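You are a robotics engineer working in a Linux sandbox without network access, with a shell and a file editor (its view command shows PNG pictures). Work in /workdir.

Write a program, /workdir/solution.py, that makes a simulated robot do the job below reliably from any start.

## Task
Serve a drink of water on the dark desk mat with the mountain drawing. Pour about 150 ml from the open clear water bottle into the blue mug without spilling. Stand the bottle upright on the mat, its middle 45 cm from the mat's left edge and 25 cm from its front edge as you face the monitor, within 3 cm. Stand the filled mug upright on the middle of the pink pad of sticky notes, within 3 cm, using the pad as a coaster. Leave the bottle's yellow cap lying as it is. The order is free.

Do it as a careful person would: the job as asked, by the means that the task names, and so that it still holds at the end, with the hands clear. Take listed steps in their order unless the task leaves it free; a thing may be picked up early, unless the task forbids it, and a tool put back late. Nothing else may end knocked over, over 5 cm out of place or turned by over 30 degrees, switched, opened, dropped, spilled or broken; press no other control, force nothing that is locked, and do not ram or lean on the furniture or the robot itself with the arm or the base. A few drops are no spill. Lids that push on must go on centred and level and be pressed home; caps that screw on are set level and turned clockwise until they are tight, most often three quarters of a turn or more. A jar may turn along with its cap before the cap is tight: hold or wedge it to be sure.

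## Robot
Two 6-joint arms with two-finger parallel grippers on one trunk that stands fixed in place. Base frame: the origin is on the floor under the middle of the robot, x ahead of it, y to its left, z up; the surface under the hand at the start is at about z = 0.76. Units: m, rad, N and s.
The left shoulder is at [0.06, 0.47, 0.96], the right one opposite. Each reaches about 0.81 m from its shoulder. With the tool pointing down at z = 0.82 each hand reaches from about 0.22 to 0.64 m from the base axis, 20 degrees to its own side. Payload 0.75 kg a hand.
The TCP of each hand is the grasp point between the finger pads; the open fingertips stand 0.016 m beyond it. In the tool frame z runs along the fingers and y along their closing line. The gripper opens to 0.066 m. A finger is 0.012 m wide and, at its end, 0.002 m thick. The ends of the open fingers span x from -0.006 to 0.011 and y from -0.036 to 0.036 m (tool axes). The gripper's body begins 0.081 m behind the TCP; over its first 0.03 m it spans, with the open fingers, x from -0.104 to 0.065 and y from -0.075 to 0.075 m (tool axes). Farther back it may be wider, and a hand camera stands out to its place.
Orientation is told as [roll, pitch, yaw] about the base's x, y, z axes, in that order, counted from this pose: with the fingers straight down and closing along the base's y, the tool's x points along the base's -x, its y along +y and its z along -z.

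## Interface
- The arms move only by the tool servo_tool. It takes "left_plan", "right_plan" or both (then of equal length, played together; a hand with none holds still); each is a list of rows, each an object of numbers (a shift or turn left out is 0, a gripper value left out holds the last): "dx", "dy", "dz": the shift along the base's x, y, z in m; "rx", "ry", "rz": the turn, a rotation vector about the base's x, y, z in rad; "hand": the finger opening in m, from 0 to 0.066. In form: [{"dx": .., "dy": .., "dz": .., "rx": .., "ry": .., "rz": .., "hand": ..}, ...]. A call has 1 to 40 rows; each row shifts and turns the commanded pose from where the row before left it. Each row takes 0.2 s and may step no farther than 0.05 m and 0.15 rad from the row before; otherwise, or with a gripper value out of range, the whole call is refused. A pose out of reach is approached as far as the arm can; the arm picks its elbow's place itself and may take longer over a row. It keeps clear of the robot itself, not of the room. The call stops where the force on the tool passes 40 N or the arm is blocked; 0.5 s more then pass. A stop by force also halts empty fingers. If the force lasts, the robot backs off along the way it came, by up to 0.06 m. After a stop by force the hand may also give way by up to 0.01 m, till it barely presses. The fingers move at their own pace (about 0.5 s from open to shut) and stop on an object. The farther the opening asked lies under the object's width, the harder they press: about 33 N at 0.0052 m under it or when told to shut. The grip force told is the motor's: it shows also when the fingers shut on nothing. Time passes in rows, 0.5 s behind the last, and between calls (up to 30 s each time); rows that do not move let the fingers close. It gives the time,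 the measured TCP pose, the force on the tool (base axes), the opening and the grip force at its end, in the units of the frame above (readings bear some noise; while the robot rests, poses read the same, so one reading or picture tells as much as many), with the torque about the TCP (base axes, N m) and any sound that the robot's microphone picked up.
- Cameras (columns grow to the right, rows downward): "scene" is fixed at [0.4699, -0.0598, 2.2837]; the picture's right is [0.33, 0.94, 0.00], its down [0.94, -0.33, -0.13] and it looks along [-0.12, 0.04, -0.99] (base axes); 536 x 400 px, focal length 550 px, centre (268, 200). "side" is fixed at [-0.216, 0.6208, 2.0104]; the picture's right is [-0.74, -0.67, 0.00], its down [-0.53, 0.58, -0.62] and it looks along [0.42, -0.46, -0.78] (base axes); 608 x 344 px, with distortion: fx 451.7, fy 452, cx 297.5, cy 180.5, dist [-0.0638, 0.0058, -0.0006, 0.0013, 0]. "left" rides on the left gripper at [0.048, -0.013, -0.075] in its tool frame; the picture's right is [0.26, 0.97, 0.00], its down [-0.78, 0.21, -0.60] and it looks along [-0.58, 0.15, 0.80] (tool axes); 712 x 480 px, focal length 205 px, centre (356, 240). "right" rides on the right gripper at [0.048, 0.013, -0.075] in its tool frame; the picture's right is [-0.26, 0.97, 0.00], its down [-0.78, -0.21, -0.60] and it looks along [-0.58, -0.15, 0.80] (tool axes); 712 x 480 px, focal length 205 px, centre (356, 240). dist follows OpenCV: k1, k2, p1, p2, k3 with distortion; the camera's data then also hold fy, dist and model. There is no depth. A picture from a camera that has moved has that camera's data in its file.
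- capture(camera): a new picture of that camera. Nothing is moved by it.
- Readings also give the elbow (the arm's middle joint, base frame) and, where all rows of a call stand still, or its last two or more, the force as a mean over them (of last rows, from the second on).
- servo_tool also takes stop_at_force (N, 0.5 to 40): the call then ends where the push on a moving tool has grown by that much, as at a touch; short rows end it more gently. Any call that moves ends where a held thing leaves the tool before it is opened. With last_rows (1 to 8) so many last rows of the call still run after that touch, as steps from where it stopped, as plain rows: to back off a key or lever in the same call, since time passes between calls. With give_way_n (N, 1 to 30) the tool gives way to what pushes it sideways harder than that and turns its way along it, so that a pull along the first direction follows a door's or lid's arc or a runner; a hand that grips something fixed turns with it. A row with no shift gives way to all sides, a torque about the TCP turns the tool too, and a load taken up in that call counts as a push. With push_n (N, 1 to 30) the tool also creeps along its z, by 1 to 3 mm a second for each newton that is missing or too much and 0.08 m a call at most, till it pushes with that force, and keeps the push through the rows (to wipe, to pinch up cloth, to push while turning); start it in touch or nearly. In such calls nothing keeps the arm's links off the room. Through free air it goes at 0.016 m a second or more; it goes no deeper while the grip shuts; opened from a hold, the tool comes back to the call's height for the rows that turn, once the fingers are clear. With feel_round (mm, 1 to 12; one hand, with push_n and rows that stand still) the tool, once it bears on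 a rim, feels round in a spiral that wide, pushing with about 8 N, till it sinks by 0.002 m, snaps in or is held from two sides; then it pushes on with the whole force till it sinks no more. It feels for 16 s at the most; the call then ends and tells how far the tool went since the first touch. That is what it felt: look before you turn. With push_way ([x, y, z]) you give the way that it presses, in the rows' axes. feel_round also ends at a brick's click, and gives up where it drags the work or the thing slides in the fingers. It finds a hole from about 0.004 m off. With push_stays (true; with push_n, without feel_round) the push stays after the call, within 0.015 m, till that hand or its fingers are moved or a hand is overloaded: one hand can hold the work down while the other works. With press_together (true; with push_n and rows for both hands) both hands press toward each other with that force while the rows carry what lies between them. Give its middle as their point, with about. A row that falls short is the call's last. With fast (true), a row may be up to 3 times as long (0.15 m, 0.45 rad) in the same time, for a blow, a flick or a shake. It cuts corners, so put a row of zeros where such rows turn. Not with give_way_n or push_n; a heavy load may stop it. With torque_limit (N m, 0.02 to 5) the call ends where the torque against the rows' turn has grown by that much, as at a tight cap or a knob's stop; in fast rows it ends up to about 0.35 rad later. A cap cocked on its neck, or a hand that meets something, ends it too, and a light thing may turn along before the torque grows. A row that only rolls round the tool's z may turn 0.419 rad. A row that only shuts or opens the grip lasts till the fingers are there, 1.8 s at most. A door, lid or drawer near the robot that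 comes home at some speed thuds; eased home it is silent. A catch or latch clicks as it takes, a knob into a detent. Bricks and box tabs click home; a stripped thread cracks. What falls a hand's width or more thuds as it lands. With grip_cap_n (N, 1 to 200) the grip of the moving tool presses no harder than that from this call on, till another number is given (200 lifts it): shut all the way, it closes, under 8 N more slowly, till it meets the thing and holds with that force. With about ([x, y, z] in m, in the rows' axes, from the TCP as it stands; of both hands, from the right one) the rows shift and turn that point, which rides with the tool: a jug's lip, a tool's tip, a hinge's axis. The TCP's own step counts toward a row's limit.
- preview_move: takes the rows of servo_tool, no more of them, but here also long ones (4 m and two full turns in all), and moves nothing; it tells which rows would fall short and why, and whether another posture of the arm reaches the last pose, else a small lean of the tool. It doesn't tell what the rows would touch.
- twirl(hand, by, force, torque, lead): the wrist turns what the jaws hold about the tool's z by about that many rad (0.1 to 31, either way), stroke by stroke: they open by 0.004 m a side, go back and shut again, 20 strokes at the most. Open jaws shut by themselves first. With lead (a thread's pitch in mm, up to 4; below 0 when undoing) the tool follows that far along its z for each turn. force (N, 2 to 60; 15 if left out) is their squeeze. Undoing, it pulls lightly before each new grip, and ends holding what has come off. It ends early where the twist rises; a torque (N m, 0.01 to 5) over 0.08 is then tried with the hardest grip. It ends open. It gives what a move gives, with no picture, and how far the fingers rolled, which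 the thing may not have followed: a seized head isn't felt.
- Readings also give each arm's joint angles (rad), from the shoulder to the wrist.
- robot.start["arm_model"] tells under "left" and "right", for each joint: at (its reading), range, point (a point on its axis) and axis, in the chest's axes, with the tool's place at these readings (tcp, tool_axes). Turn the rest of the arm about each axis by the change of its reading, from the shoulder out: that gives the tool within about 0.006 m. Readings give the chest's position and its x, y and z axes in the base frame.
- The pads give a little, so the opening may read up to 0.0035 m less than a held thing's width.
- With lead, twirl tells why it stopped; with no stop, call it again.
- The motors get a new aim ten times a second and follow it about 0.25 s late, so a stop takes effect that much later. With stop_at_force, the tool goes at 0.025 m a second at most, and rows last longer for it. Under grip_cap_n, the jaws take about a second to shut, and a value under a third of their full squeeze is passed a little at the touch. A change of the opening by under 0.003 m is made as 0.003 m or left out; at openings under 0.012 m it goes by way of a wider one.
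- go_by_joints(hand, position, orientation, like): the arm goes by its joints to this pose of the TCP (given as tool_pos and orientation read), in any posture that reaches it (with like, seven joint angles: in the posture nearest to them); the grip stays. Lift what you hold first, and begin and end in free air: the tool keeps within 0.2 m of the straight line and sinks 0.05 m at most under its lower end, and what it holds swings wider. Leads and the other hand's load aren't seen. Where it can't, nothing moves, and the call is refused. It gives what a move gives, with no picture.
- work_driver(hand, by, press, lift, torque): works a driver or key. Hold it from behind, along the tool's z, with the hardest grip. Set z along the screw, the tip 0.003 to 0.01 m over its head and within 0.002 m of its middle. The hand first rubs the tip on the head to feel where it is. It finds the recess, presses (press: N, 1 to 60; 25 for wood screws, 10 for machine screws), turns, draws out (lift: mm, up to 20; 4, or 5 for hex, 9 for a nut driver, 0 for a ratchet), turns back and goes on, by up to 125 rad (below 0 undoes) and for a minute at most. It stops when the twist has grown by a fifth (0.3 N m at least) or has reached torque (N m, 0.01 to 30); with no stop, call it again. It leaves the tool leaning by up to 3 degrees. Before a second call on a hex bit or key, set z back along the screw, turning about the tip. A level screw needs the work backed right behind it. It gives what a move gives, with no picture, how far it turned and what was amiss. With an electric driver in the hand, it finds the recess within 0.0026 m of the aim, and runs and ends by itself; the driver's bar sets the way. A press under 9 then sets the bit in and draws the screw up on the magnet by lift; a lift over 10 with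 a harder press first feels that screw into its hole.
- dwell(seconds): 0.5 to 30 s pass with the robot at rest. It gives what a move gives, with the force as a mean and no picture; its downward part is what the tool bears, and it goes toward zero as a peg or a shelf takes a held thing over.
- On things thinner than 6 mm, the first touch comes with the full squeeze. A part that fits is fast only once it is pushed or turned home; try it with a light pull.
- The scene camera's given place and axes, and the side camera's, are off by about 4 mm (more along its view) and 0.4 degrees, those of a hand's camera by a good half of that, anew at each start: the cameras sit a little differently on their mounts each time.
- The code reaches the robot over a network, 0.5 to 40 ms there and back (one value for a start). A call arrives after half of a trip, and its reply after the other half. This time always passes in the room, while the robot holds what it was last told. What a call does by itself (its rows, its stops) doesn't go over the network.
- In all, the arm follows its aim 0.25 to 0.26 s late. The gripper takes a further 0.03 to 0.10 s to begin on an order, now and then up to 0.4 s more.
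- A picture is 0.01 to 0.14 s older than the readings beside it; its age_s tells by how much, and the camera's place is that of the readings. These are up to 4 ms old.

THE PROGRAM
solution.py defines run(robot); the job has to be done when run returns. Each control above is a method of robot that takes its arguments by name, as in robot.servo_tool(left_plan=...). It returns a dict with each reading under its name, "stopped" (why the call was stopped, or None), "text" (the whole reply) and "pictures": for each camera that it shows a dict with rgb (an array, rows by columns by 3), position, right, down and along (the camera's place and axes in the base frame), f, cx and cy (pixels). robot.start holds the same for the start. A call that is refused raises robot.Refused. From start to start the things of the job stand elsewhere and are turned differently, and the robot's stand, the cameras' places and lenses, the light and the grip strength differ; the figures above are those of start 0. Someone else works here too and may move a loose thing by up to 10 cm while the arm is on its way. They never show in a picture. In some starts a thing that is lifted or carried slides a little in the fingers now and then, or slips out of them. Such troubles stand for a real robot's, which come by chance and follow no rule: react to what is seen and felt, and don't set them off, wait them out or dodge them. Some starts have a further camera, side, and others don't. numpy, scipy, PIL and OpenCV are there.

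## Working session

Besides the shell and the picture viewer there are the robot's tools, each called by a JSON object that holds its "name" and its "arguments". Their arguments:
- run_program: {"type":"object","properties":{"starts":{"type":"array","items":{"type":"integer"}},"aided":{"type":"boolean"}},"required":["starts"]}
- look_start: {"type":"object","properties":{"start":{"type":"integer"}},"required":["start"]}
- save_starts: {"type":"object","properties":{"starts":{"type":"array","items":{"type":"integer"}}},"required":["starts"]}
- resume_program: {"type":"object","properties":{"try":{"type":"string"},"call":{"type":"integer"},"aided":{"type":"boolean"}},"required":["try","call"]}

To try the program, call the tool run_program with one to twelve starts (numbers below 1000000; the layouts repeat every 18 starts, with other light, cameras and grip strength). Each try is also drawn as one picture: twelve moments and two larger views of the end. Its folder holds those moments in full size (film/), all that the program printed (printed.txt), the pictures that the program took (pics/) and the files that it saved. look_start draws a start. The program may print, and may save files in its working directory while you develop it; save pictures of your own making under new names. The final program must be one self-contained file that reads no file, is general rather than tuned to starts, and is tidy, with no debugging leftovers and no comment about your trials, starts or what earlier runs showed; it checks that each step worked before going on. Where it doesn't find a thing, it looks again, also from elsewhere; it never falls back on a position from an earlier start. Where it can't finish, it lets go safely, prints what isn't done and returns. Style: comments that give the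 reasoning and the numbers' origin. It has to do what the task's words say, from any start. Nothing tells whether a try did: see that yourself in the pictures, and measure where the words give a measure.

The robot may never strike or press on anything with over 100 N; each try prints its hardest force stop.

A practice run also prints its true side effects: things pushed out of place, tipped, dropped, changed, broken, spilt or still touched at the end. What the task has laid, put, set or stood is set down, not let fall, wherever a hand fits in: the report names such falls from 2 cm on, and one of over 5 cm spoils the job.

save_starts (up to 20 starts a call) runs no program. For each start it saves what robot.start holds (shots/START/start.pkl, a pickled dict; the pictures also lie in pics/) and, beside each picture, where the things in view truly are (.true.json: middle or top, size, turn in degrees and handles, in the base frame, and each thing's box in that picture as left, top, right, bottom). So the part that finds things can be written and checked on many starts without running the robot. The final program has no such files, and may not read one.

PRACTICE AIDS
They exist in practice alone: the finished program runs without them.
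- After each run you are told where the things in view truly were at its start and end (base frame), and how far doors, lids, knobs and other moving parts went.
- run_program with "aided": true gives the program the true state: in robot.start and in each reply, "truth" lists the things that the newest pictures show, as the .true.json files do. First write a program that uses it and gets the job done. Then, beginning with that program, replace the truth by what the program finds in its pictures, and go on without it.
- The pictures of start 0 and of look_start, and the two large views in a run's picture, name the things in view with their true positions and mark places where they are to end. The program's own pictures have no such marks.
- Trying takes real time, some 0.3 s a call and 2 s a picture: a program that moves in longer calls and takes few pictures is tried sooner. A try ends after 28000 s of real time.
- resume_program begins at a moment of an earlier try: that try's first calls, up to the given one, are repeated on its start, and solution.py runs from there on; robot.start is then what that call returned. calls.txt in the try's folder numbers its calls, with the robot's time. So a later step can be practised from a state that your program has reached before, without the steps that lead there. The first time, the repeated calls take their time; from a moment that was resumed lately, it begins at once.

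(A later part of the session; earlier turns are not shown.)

View /workdir/v/a.png

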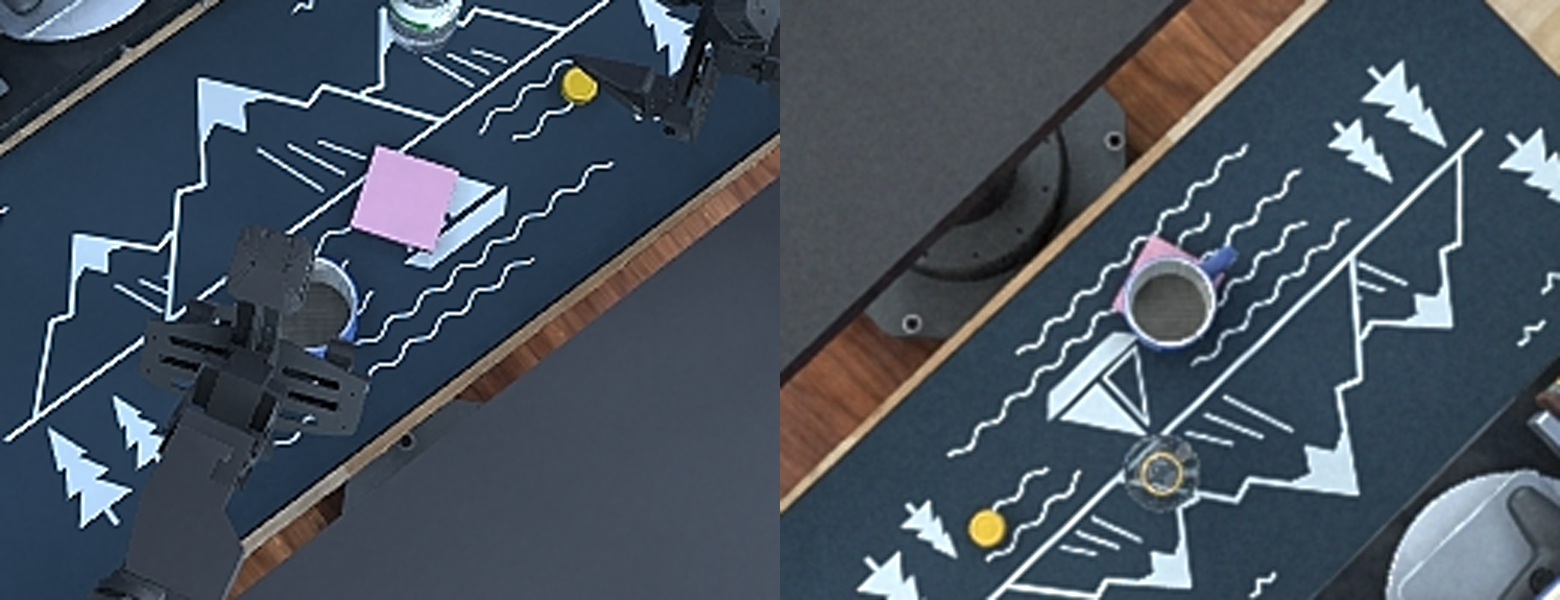

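```bash
cd /workdir && wc -l src/*.py dev/trace.py && cat src/p1_vision.py
```

```text
  528 src/p1_vision.py
  416 src/p2_plan.py
  610 src/p3_job.py
   78 dev/trace.py
 1632 total
"""Serve a drink of water on the desk mat.

The right hand takes the bottle from the side and pours by rolling its wrist, while the left
hand's camera watches the bottle's mouth and the water level. The mug is too wide for the
jaws, so it is carried by its wall, one finger inside.

The arms' readings are degrees and millimetres off. All places are therefore reckoned in a
map, the overhead picture of the mat, and a hand finds its true pose by matching its own
picture of the mat's drawing against that map.

Units are m and rad. A pose is a pair (TCP position, matrix whose columns are the tool axes).
"""
import copy
from dataclasses import dataclass, replace

import cv2
import numpy as np
from scipy.optimize import least_squares
from scipy.spatial.transform import Rotation, Slerp

# ---------------------------------------------------------------------------------------------
# The things. Sizes were measured in calibrated pictures; heights count from a thing's foot.
# ---------------------------------------------------------------------------------------------
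MAT_Z = 0.763                        # the desk at 0.76, plus 3 mm of mat
MAT_HALF = np.array([0.199, 0.449])  # half depth, half width
PAD_HALF, PAD_H = 0.038, 0.010
CAP_R, CAP_H = 0.016, 0.013
MUG_R, MUG_H = 0.039, 0.095
MUG_BORE, MUG_FLOOR = 0.0345, 0.007  # inner radius, height of the inner floor
HANDLE_OUT = 0.077                   # from the mug's axis to the outside of its handle
BOTTLE_R, BOTTLE_H = 0.032, 0.213
LABEL_LOW, LABEL_TOP = 0.0625, 0.112  # the label has a green stripe along both edges:
WHITE_LOW, WHITE_TOP = 0.0662, 0.1105  # it is white between these heights
LABEL_Z = (LABEL_LOW + LABEL_TOP) / 2
RING_R, RING_Z = 0.0148, 0.2005      # the yellow ring that the cap left on the neck
MOUTH_R = 0.012

# What the task asks for.
DRINK_ML = 150.0
BOTTLE_FROM_LEFT, BOTTLE_FROM_FRONT = 0.45, 0.25

UP = np.array([0.0, 0.0, 1.0])
deg = np.radians


def heading(angle):
    """Level unit vector(s) at this angle from the base's x."""
    angle = np.asarray(angle, float)
    return np.stack([np.cos(angle), np.sin(angle), np.zeros_like(angle)], -1)


def bearing(vector):
    return np.arctan2(vector[..., 1], vector[..., 0])


def wrap(angle):
    return (angle + np.pi) % (2 * np.pi) - np.pi


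def level_distance(a, b):
    return np.linalg.norm((np.asarray(a) - b)[..., :2], axis=-1)


def unit(vector):
    return vector / np.linalg.norm(vector, axis=-1, keepdims=True)


def turn(rotvec):
    return Rotation.from_rotvec(rotvec).as_matrix()


def turn_between(old, new):
    return Rotation.from_matrix(new @ old.T).as_rotvec()


def grid(centre, half, z, cell):
    """Points on a level rectangle; the first index runs along x, the second along y."""
    half = np.broadcast_to(half, 2)
    x, y = (c + np.arange(-h, h + cell / 2, cell) for c, h in zip(centre[:2], half))
    return np.stack(np.broadcast_arrays(x[:, None], y[None, :], z), -1)


def climb(score, start, spread, rounds=14, count=240):
    """Maximise score(rows of parameters) by the cross-entropy method, which needs no smooth
    slope and so suits scores read off pictures. Returns the best parameters and their score."""
    rng = np.random.default_rng(0)
    best = mean = np.asarray(start, float)
    cov = np.diag(np.square(spread))
    for _ in range(rounds):
        tries = np.vstack([best, rng.multivariate_normal(mean, cov, count, method="cholesky")])
        scores = score(tries)
        top = tries[np.argsort(-scores)[:count // 10]]
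        best, mean, cov = top[0], top.mean(0), 0.3 * cov + 0.7 * np.cov(top.T)
    return best, float(scores.max())


# ---------------------------------------------------------------------------------------------
# Pictures
# ---------------------------------------------------------------------------------------------
class View:
    """A picture with its camera's pose, and the colour cues drawn from it."""

    def __init__(self, picture):
        self.pos = np.array(picture["position"], float)
        axes = np.array([picture["right"], picture["down"], picture["along"]], float).T
        self.axes = Rotation.from_matrix(axes).as_matrix()
        self.f = float(picture["f"])
        self.centre = np.array([picture["cx"], picture["cy"]]) - 0.5  # in pixel indices
        self.rgb = np.asarray(picture["rgb"], np.float32)
        r, g, b = cv2.split(cv2.GaussianBlur(self.rgb, (0, 0), 0.6))
        # Cues are ratios, so that brightness drops out; the added 20 tames the grain in dark
        # parts. Each ramp runs from what the mat or the wood may show under a colour cast
        # up to what the thing itself shows.
        ramp = lambda value, low, high: np.clip((value - low) / (high - low), 0, 1)
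        self.blue = ramp((b - (r + g) / 2) / (b + 20), 0.30, 0.42)
        self.pink = ramp((np.minimum(r, b) - g) / (g + 20), 0.04, 0.12)
        self.green = ramp((g - np.maximum(r, b)) / (g + 20), 0.0, 0.20)
        self.yellow = ramp((np.minimum(r, g) - b) / (r + 20), -0.05, 0.50)
        self.warm = np.clip((r - b) / (r + b + 20) / 0.25, -1, 1)  # wood +, mat -
        self.red = np.log(r + 20)  # in red, white stands out against both the mat and the mug
        self.tones = np.log(cv2.merge([r, g, b]) + 10)

    def placed(self, pos, axes):
        other = copy.copy(self)
        other.pos, other.axes = pos, axes
        return other

    def moved(self, shift, rotation):
        return self.placed(self.pos + shift, rotation @ self.axes)

    def project(self, points):
        local = (points - self.pos) @ self.axes
        return local[..., :2] / np.maximum(local[..., 2:], 1e-4) * self.f + self.centre

    def on_level(self, pixels, z):
        """Where the rays through these pixels come down to height z."""
        flat = (pixels - self.centre) / self.f
        rays = np.concatenate([flat, np.ones_like(flat[..., :1])], -1) @ self.axes.T
        return self.pos + rays * (z - self.pos[2]) / np.minimum(rays[..., 2:], -1e-3)

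    def sees(self, points, border=2):
        pixels = self.project(points)
        size = np.array(self.rgb.shape[1::-1]) - 1
        return np.all((pixels > border) & (pixels < size - border), -1)

    def read(self, image, points):
        """The image's values where these points show; the border's value beyond it."""
        pixels = np.clip(self.project(points), -10, 5000).astype(np.float32)
        values = cv2.remap(image, pixels.reshape(len(points), -1, 2), None, cv2.INTER_LINEAR,
                           borderMode=cv2.BORDER_REPLICATE)
        return values.reshape(points.shape[:-1] + image.shape[2:])

    def excess(self, cue):
        """A measure for rows of points: how much more of the cue shows at on than at off."""
        return lambda on, off: self.read(cue, on).mean(1) - self.read(cue, off).mean(1)

    def contrast(self, on, off):
        """A measure for edges against any background: how unlike in colour the pairs of points
        are. The root makes many weak steps count for more than a few strong ones."""
        steps = self.read(self.tones, on) - self.read(self.tones, off)
        return np.sqrt(np.linalg.norm(steps, axis=-1)).mean(1)


def outline(half, inset, count):
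    """Points along a rectangle's four sides, this far inside, short of the corners."""
    hx, hy = np.broadcast_to(half, 2)
    run, zero = np.linspace(-0.9, 0.9, count), np.zeros(count)
    sides = [(run * hx, zero + s * (hy - inset)) for s in (1, -1)]
    sides += [(zero + s * (hx - inset), run * hy) for s in (1, -1)]
    return np.vstack([np.stack([x, y, zero], -1) for x, y in sides])


def laid_out(points, tries, z):
    """Flat points shifted and turned by each row (x, y, yaw) of tries."""
    x, y, yaw = tries.T[:, :, None]
    return np.stack(np.broadcast_arrays(x + points[:, 0] * np.cos(yaw) - points[:, 1] * np.sin(yaw),
                                        y + points[:, 0] * np.sin(yaw) + points[:, 1] * np.cos(yaw),
                                        z), -1)


def find_mat(view):
    """Find the rectangle of the mat's size that is dark blue inside and has wood along its
    edges; edges that are hidden just do not count. The mat's known size also tells the camera's
    true height. Returns the mat's middle and yaw and the error of that height, or None."""
    cell = 0.004
    points = grid((0.4, 0.0), (0.5, 1.0), MAT_Z, cell)
    warm = view.read(view.warm, points) * view.sees(points)
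    size = lambda grow: tuple(int(n) | 1 for n in (2 * (MAT_HALF + grow) / cell)[::-1])
    total = lambda grow: cv2.boxFilter(warm, -1, size(grow), normalize=False,
                                       borderType=cv2.BORDER_CONSTANT)
    rough = total(0.012) - 2 * total(0.0) + 0.9 * total(-0.012)
    start = points[np.unravel_index(rough.argmax(), rough.shape)]

    def score(tries):
        z = MAT_Z - tries[:, 3:]  # a higher camera sees what a lower mat would show
        inner, outer = (laid_out(outline(MAT_HALF, s, 60), tries[:, :3], z) for s in (0.002, -0.002))
        step = view.read(view.red, outer) - view.read(view.red, inner)
        woody = view.read(view.warm, outer) > view.read(view.warm, inner) + 0.3
        return np.mean(step * woody * view.sees(outer), 1) - 0.005 * (tries[:, 3] / 0.02) ** 2

    best, quality = climb(score, (*start[:2], 0, 0), (0.008, 0.008, 0.015, 0.015), 20, 400)
    return (np.array([best[0], best[1], MAT_Z]), best[2], best[3]) if quality > 0.15 else None


class MatMap:
    """The overhead picture of the mat, laid flat, against which hand pictures are matched."""
    CELL = 0.002  # about one overhead pixel
    HALF = 12     # patches are 5 cm wide, which takes in a tree or two waves

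    def __init__(self, view, middle):
        self.points = grid(middle, MAT_HALF, MAT_Z, self.CELL)
        self.image = self.flatten(view)
        seen, n = view.sees(self.points), self.HALF
        rows, columns = (range(n, size - n, 10) for size in self.image.shape)
        self.patches = [(i, j) for i in rows for j in columns
                        if seen[i - n:i + n + 1, j - n:j + n + 1].all()
                        and self.image[i - n:i + n + 1, j - n:j + n + 1].std() > 10]

    def flatten(self, view):
        return cv2.GaussianBlur(view.read(view.rgb, self.points)[..., 1], (0, 0), 0.8)

    def correlate(self, view, reach):
        """Middles of the patches in view, and how well each fits when slid up to reach cells."""
        flat = np.pad(self.flatten(view), reach, mode="edge")
        n, middles, fits = self.HALF, [], []
        for i, j in self.patches:
            ray = self.points[i, j] - view.pos
            smear = ray @ ray / abs(ray[2]) / view.f  # a pixel's length on the mat
            if smear < 0.012 and view.sees(self.points[i, j], 6):
                middles.append(self.points[i, j])
                fits.append(cv2.matchTemplate(
                    flat[i - n:i + n + 1 + 2 * reach, j - n:j + n + 1 + 2 * reach],
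                    self.image[i - n:i + n + 1, j - n:j + n + 1], cv2.TM_CCOEFF_NORMED))
        return np.array(middles), np.nan_to_num(np.array(fits))

    def rough_turn(self, view, span):
        """The turn of the camera, within span degrees, that makes the most patches fit. All
        patches vote together because the waves and trees look alike one by one."""
        reach = 36
        middles, fits = self.correlate(view, reach)
        if len(middles) == 0:
            return np.zeros(3)
        fits = np.array([cv2.dilate(np.clip(fit, 0, 1) ** 3, np.ones((5, 5))) for fit in fits])
        steps = deg(np.arange(-span, span + 1.0))
        turns = np.stack(np.meshgrid(steps, steps, steps), -1).reshape(-1, 3)
        rays = (middles - view.pos) @ turn(turns)
        landed = view.pos + rays * (MAT_Z - view.pos[2]) / np.minimum(rays[..., 2:], -1e-3)
        slid = np.clip(np.round((landed - middles)[..., :2] / self.CELL) + reach, 0, 2 * reach)
        slid = slid.astype(int)
        return turns[fits[np.arange(len(middles)), slid[..., 0], slid[..., 1]].sum(1).argmax()]

    def matches(self, view, reach):
        """Map points, the pixels where they show, and 2 x 2 weights from the sharpness of each
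        match: a patch with one straight line says nothing about sliding along it."""
        points, found, weights = [], [], []
        for middle, fit in zip(*self.correlate(view, reach)):
            i, j = np.unravel_index(fit.argmax(), fit.shape)
            if fit[i, j] < 0.75 or not (0 < i < 2 * reach and 0 < j < 2 * reach):
                continue
            n = fit[i - 1:i + 2, j - 1:j + 2].astype(float)
            slope = np.array([n[2, 1] - n[0, 1], n[1, 2] - n[1, 0]]) / 2
            mixed = (n[2, 2] + n[0, 0] - n[0, 2] - n[2, 0]) / 4
            bend = -np.array([[n[2, 1] + n[0, 1] - 2 * n[1, 1], mixed],
                              [mixed, n[1, 2] + n[1, 0] - 2 * n[1, 1]]])
            sharp, ways = np.linalg.eigh(bend)
            sharp = np.maximum(sharp, 1e-3)
            slide = np.array([i, j]) - reach + np.clip(ways @ (ways.T @ slope / sharp), -1, 1)
            points.append(middle)
            found.append(middle + np.r_[slide * self.CELL, 0])
            weights.append((ways * np.sqrt(sharp / 0.1)).T)
        return np.array(points), view.project(np.reshape(found, (-1, 3))), np.array(weights)

    def locate(self, view, span):
        """The view with its camera's true pose, or None if too little of the drawing shows."""
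        change = np.r_[0, 0, 0, self.rough_turn(view, span)]
        for reach in (8, 5, 3, 3):
            points, pixels, weights = self.matches(view.moved(change[:3], turn(change[3:])), reach)
            if len(points) < 20:
                return None

            def misfit(x):
                # Matches are good to 0.7 mm; the last terms keep a poor view from running off.
                off = (view.moved(x[:3], turn(x[3:])).on_level(pixels, MAT_Z) - points)[:, :2]
                return np.r_[np.einsum("nij,nj->ni", weights, off).ravel() / 0.0007,
                             x[:3] / 0.02, x[3:] / 0.1]

            result = least_squares(misfit, change, loss="cauchy", x_scale=0.01)
            change = result.x
        agreeing = np.sum(np.linalg.norm(result.fun[:-6].reshape(-1, 2), axis=1) < 2)
        return view.moved(change[:3], turn(change[3:])) if agreeing >= 20 else None


# ---------------------------------------------------------------------------------------------
# Finding the things. Each finder searches a rectangle (centre, half sizes) in any view and
# returns a foot point with a quality, for the caller to judge.
# ---------------------------------------------------------------------------------------------
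CELL = 0.002


def ring_mean(image, inner, outer):
    """At each cell of a flat image, its mean between these radii around that cell."""
    n = int(outer / CELL) + 1
    radius = np.hypot(*np.mgrid[-n:n + 1, -n:n + 1]) * CELL
    kernel = np.clip(np.minimum(radius - inner, outer - radius) / CELL + 0.5, 0, 1)
    return cv2.filter2D(image, -1, (kernel / kernel.sum()).astype(np.float32),
                        borderType=cv2.BORDER_REPLICATE)


def flat_cue(view, cue, centre, half, height):
    """A cue laid flat at this height over the mat, 6 cm beyond the rectangle all round."""
    points = grid(centre, np.asarray(half) + 0.06, MAT_Z + height, CELL)
    return view.read(cue, points) * view.sees(points).astype(np.float32)


def peak(score, centre, half):
    """The best place within the rectangle of a score made from flat cues."""
    points = grid(centre, np.asarray(half) + 0.06, MAT_Z, CELL)
    score = np.where(np.all(np.abs(points - centre)[..., :2] <= half, -1), score, -np.inf)
    return points[np.unravel_index(score.argmax(), score.shape)], float(score.max())


def find_pad(view, centre, half):
    """The quality is the share of the pad's border that shows; with the mug on it, corners do."""
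    pink = flat_cue(view, view.pink, centre, half, PAD_H)
    start, _ = peak(ring_mean(pink, -1, PAD_HALF * 1.3), centre, half)
    inside = grid((0, 0), PAD_HALF - 0.004, 0, 0.0068).reshape(-1, 3)

    def score(tries):
        share = lambda points: view.read(view.pink, laid_out(points, tries, MAT_Z + PAD_H)).mean(1)
        border = share(outline(PAD_HALF, 0.002, 14)) - share(outline(PAD_HALF, -0.003, 14))
        return (border + share(inside)) / 2

    best, quality = max((climb(score, (start[0], start[1], yaw), (0.01, 0.01, 0.3))
                         for yaw in deg([0, 30, 60])), key=lambda fit: fit[1])
    return np.array([best[0], best[1], MAT_Z]), quality


def find_cap(view, centre, half):
    """A full yellow disc, unlike the ring on the bottle's neck."""
    yellow = flat_cue(view, view.yellow, centre, half, CAP_H)
    return peak(ring_mean(yellow, -1, CAP_R * 0.75) - ring_mean(yellow, 0.022, 0.028), centre, half)


def find_bottle(view, centre, half):
    """The bottle is clear, so look for its yellow ring, at the height that it has when upright."""
    yellow = flat_cue(view, view.yellow, centre, half, RING_Z)
    inside = ring_mean(yellow, -1, 0.008)
    outside = ring_mean(yellow, RING_R + 0.005, RING_R + 0.009)
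    ring = ring_mean(yellow, RING_R - 0.002, RING_R + 0.002)
    return peak(ring - (np.maximum(inside, outside) + outside) / 2, centre, half)


def find_mug(view, centre, half, base):
    """A white rim of the right size, with blue nearby; base is the height that it stands on."""
    red = flat_cue(view, view.red, centre, half, base + MUG_H)
    blue = flat_cue(view, view.blue, centre, half, base + MUG_H)
    rim = ring_mean(red, MUG_R - 0.004, MUG_R - 0.001) - ring_mean(red, MUG_R + 0.002, MUG_R + 0.005)
    # Seen from straight above, the handle's 3 % of the surround is all the blue there is.
    near_blue = np.clip(ring_mean(blue, MUG_R, MUG_R + 0.025) / 0.03, 0, 1)
    foot, quality = peak(rim * near_blue - ring_mean(blue, -1, MUG_R - 0.01), centre, half)
    return foot + base * UP, quality


def fit_rim(view, foot):
    """Refine the mug's foot from the outer edge of its white rim. The quality is the share of
    the rim that fits to 0.8 mm."""
    top = foot + MUG_H * UP
    ways = heading(np.linspace(0, 2 * np.pi, 120, endpoint=False))
    for span in (0.006, 0.003, 0.002):
        radii = MUG_R + np.linspace(-span, span, 41)
        points = top + ways[:, None] * radii[:, None]
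        drop = -np.gradient(cv2.blur(np.exp(view.read(view.red, points)), (5, 1)), axis=1)
        edge = points[np.arange(len(ways)), drop.argmax(1), :2]
        result = least_squares(lambda xy: level_distance(edge, xy) - MUG_R, top[:2],
                               loss="cauchy", f_scale=0.0003, x_scale=0.001, gtol=None)
        top[:2] = result.x
    return top - MUG_H * UP, float(np.mean(np.abs(result.fun) < 0.0008))


def find_handle(view, foot):
    """The bearing of the mug's handle. Parts that would show against the mug's own body say
    nothing, so a handle hidden behind it wins by all other bearings showing no blue."""
    angles = deg(np.arange(0, 360, 3))
    arc = deg(np.linspace(-65, 65, 15))  # the handle is a half loop, from 25 to 85 mm high
    out, height = MUG_R + 0.032 * np.cos(arc), 0.055 + 0.027 * np.sin(arc)
    points = foot + heading(angles)[:, None] * out[:, None] + height[:, None] * UP
    pixels = view.project(points)
    off_axis = np.min([level_distance(view.on_level(pixels, foot[2] + z), foot)
                       for z in np.linspace(0, MUG_H, 20)], 0)
    telling = (off_axis > MUG_R + 0.003) & view.sees(points)
    votes = np.sum((view.read(view.blue, points) - 0.3) * telling, 1)
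    return angles[np.argmax(sum(np.roll(votes, k) for k in range(-2, 3)))]


# ---------------------------------------------------------------------------------------------
# Close looks with the hands' cameras. A thing's pose is here a pair (foot, axis).
# ---------------------------------------------------------------------------------------------
def mount_error(views):
    """How far a hand's camera sits from its told place. The views, placed in the tool frame,
    show the open fingers, whose outline is known; 2 mm matter when the bottle has 1.5 to spare."""
    edges = np.array([[(-0.0027, 0.0331, 0.0075), (-0.0200, 0.0378, -0.0395)],   # along the pad
                      [(0.0105, 0.0377, 0.0085), (0.0161, 0.0520, -0.0215)]])    # along the back
    points = np.vstack([np.linspace(*edge, 30) for edge in edges])
    across = np.repeat([(0, -0.0005, 0), (0.0004, 0.0003, 0)], 30, axis=0)
    points, across = (np.vstack([part, part * [1, -1, 1]]) for part in (points, across))

    def score(shifts):
        at = points - shifts[:, None]
        contrast = np.mean([view.contrast(at + across, at - across) for view in views], 0)
        return contrast - 0.004 * np.sum((shifts / 0.002) ** 2, 1)

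    return climb(score, np.zeros(3), np.full(3, 0.002))[0]


def on_thing(view, thing, angle, radius, height):
    """Points in cylinder coordinates about a thing's axis; angle 0 faces the camera."""
    foot, axis = thing
    side = unit(np.cross(axis, view.pos - foot))
    angle, radius, height = (v.reshape(-1, 1) for v in np.broadcast_arrays(angle, radius, height))
    return foot + radius * (np.cos(angle) * np.cross(side, axis) + np.sin(angle) * side) + height * axis


def fit_marks(measure, thing, on, off, shift, tilt):
    """Shift and tilt a thing, by about the given amounts, until its points on and off give the
    highest measure. Returns its pose and that measure."""
    foot, axis = thing
    pivot = foot + axis * (np.mean(on - foot, 0) @ axis)
    hinges = np.linalg.svd(axis[None])[2][1:]
    spread = np.r_[np.broadcast_to(shift, 3), tilt, tilt] + 1e-6

    def score(tries):
        turned = turn(tries[:, 3:] @ hinges).transpose(0, 2, 1)
        placed = (pivot + tries[:, None, :3] + (points - pivot) @ turned for points in (on, off))
        return measure(*placed) - 0.002 * np.sum((tries / spread) ** 2, 1)

    best, quality = climb(score, np.zeros(5), spread, 16, 400)
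    rotation = turn(best[3:] @ hinges)
    return (pivot + best[:3] + rotation @ (foot - pivot), rotation @ axis), quality


def flank_angle(view, thing, radius):
    """How far round from the camera a thing's wall turns out of sight."""
    distance = np.linalg.norm(np.cross(view.pos - thing[0], thing[1]))
    return np.arccos(min(radius / distance, 0.9))


def fit_label(view, bottle, shift, tilt):
    """The bottle's pose from its label. The green stripes catch it and give the quality; the
    stripes' edges and the label's flanks then settle it."""
    def marks(step):
        flank = flank_angle(view, bottle, BOTTLE_R)
        edges = [[LABEL_LOW + step], [WHITE_LOW - step], [WHITE_TOP + step / 2]]
        upward = np.linspace(LABEL_LOW + 0.001, 0.076, 16)  # the fingers cover the flanks above
        return np.vstack([
            on_thing(view, bottle, np.linspace(-0.85, 0.85, 24) * flank, BOTTLE_R, edges),
            on_thing(view, bottle, [[-flank], [flank]], BOTTLE_R - step, upward)])

    def stripes(on, off):
        return view.excess(view.green)(on[:, :72], off[:, :72])

    for step, share in ((0.0017, 1.0), (0.0012, 0.5), (0.0006, 0.2)):
        bottle, _ = fit_marks(lambda on, off: stripes(on, off) + view.contrast(on, off),
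                              bottle, marks(step), marks(-step), shift * share, tilt * share)
    return bottle, float(stripes(marks(0.0017)[None], marks(-0.0017)[None])[0])


def fit_ring(view, bottle, shift=0.006):
    """Shift the bottle to where its yellow ring shows."""
    around = np.linspace(0, 2 * np.pi, 40, endpoint=False)
    on = on_thing(view, bottle, around, RING_R, RING_Z)
    off = on_thing(view, bottle, around, RING_R + np.array([[-0.005], [0.004]]), RING_Z)
    return fit_marks(view.excess(view.yellow), bottle, on, off, shift, 0.0)


def fit_bottle(view, bottle, shift):
    """The bottle's pose from the right hand. The label is too short to tell the tilt well, so
    the bottle is swung about it until the ring, 11 cm higher, lies on its line of sight."""
    bottle, quality = max((fit_label(view, bottle, share * shift, 0.03) for share in (0.5, 1)),
                          key=lambda fit: fit[1])
    for _ in range(2):
        (foot, axis), ring_quality = fit_ring(view, bottle, 0.008)
        if ring_quality < 0.08:
            break
        label, sight = bottle[0] + LABEL_Z * bottle[1], unit(foot + RING_Z * axis - view.pos)
        nearest = view.pos + sight * ((label - view.pos) @ sight)
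        beyond = np.sqrt(max((RING_Z - LABEL_Z) ** 2 - np.sum((label - nearest) ** 2), 0))
        axis = unit(nearest + beyond * sight - label)
        bottle, quality = fit_label(view, (label - LABEL_Z * axis, axis), 0.003, 0.0)
    return bottle, quality


def fit_held_mug(view, mug):
    """The pose of the mug in the fingers, from its white rim and its blue body's outline."""
    def marks(step):
        flank, radius = flank_angle(view, mug, MUG_R), MUG_R - step
        return np.vstack([
            on_thing(view, mug, np.linspace(0, 2 * np.pi, 80, endpoint=False), radius, MUG_H),
            on_thing(view, mug, [[-flank], [flank]], radius, np.linspace(0.005, 0.085, 20)),
            on_thing(view, mug, np.linspace(-flank, flank, 20), radius, step + 0.001)])

    def measure(on, off):
        return (view.excess(view.red)(on[:, :80], off[:, :80])
                + view.excess(view.blue)(on[:, 80:], off[:, 80:]))

    for step, shift, tilt in ((0.003, 0.004, 0.08), (0.0016, 0.002, 0.04), (0.0008, 0.001, 0.02)):
        mug, quality = fit_marks(measure, mug, marks(step), marks(-step), shift, tilt)
    return mug, quality


def water_in_mug(view, foot):
    """Millilitres in the mug, or None while no water line shows. Water tints the white wall
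    behind it blue-green by about 7 %, so the far wall is unrolled and searched for a level
    step in tint. The median around the wall ignores the stream and the bottle's mouth."""
    cell, band = 0.0005, 10
    heights = np.arange(MUG_FLOOR - 0.004, MUG_H, cell)
    ways = heading(bearing(foot - view.pos) + deg(np.arange(-70, 71, 2)))
    wall = foot + ways * MUG_BORE + heights[:, None, None] * UP
    in_sight = level_distance(view.on_level(view.project(wall), foot[2] + MUG_H), foot) < MUG_BORE - 0.001
    in_sight |= heights[:, None] > MUG_H - 0.01
    r, g, b = cv2.split(cv2.blur(view.read(view.rgb, wall), (3, 1)) + 5)
    total = np.cumsum(np.log((g + b) / 2 / r), 0)
    steps = (2 * total[band:-band] - total[:-2 * band] - total[2 * band:]) / band
    steps = np.array([np.median(row[seen]) if seen.sum() > 15 else 0.0
                      for row, seen in zip(steps, in_sight[:-2 * band])])
    best = steps.argmax()
    depth = heights[best + band] + cell / 2 - MUG_FLOOR
    # Grain and shading make steps of up to 1.4 %; the line makes 2.8 % or more.
    return np.pi * MUG_BORE ** 2 * depth * 1e6 if steps[best] > 0.021 else None
```

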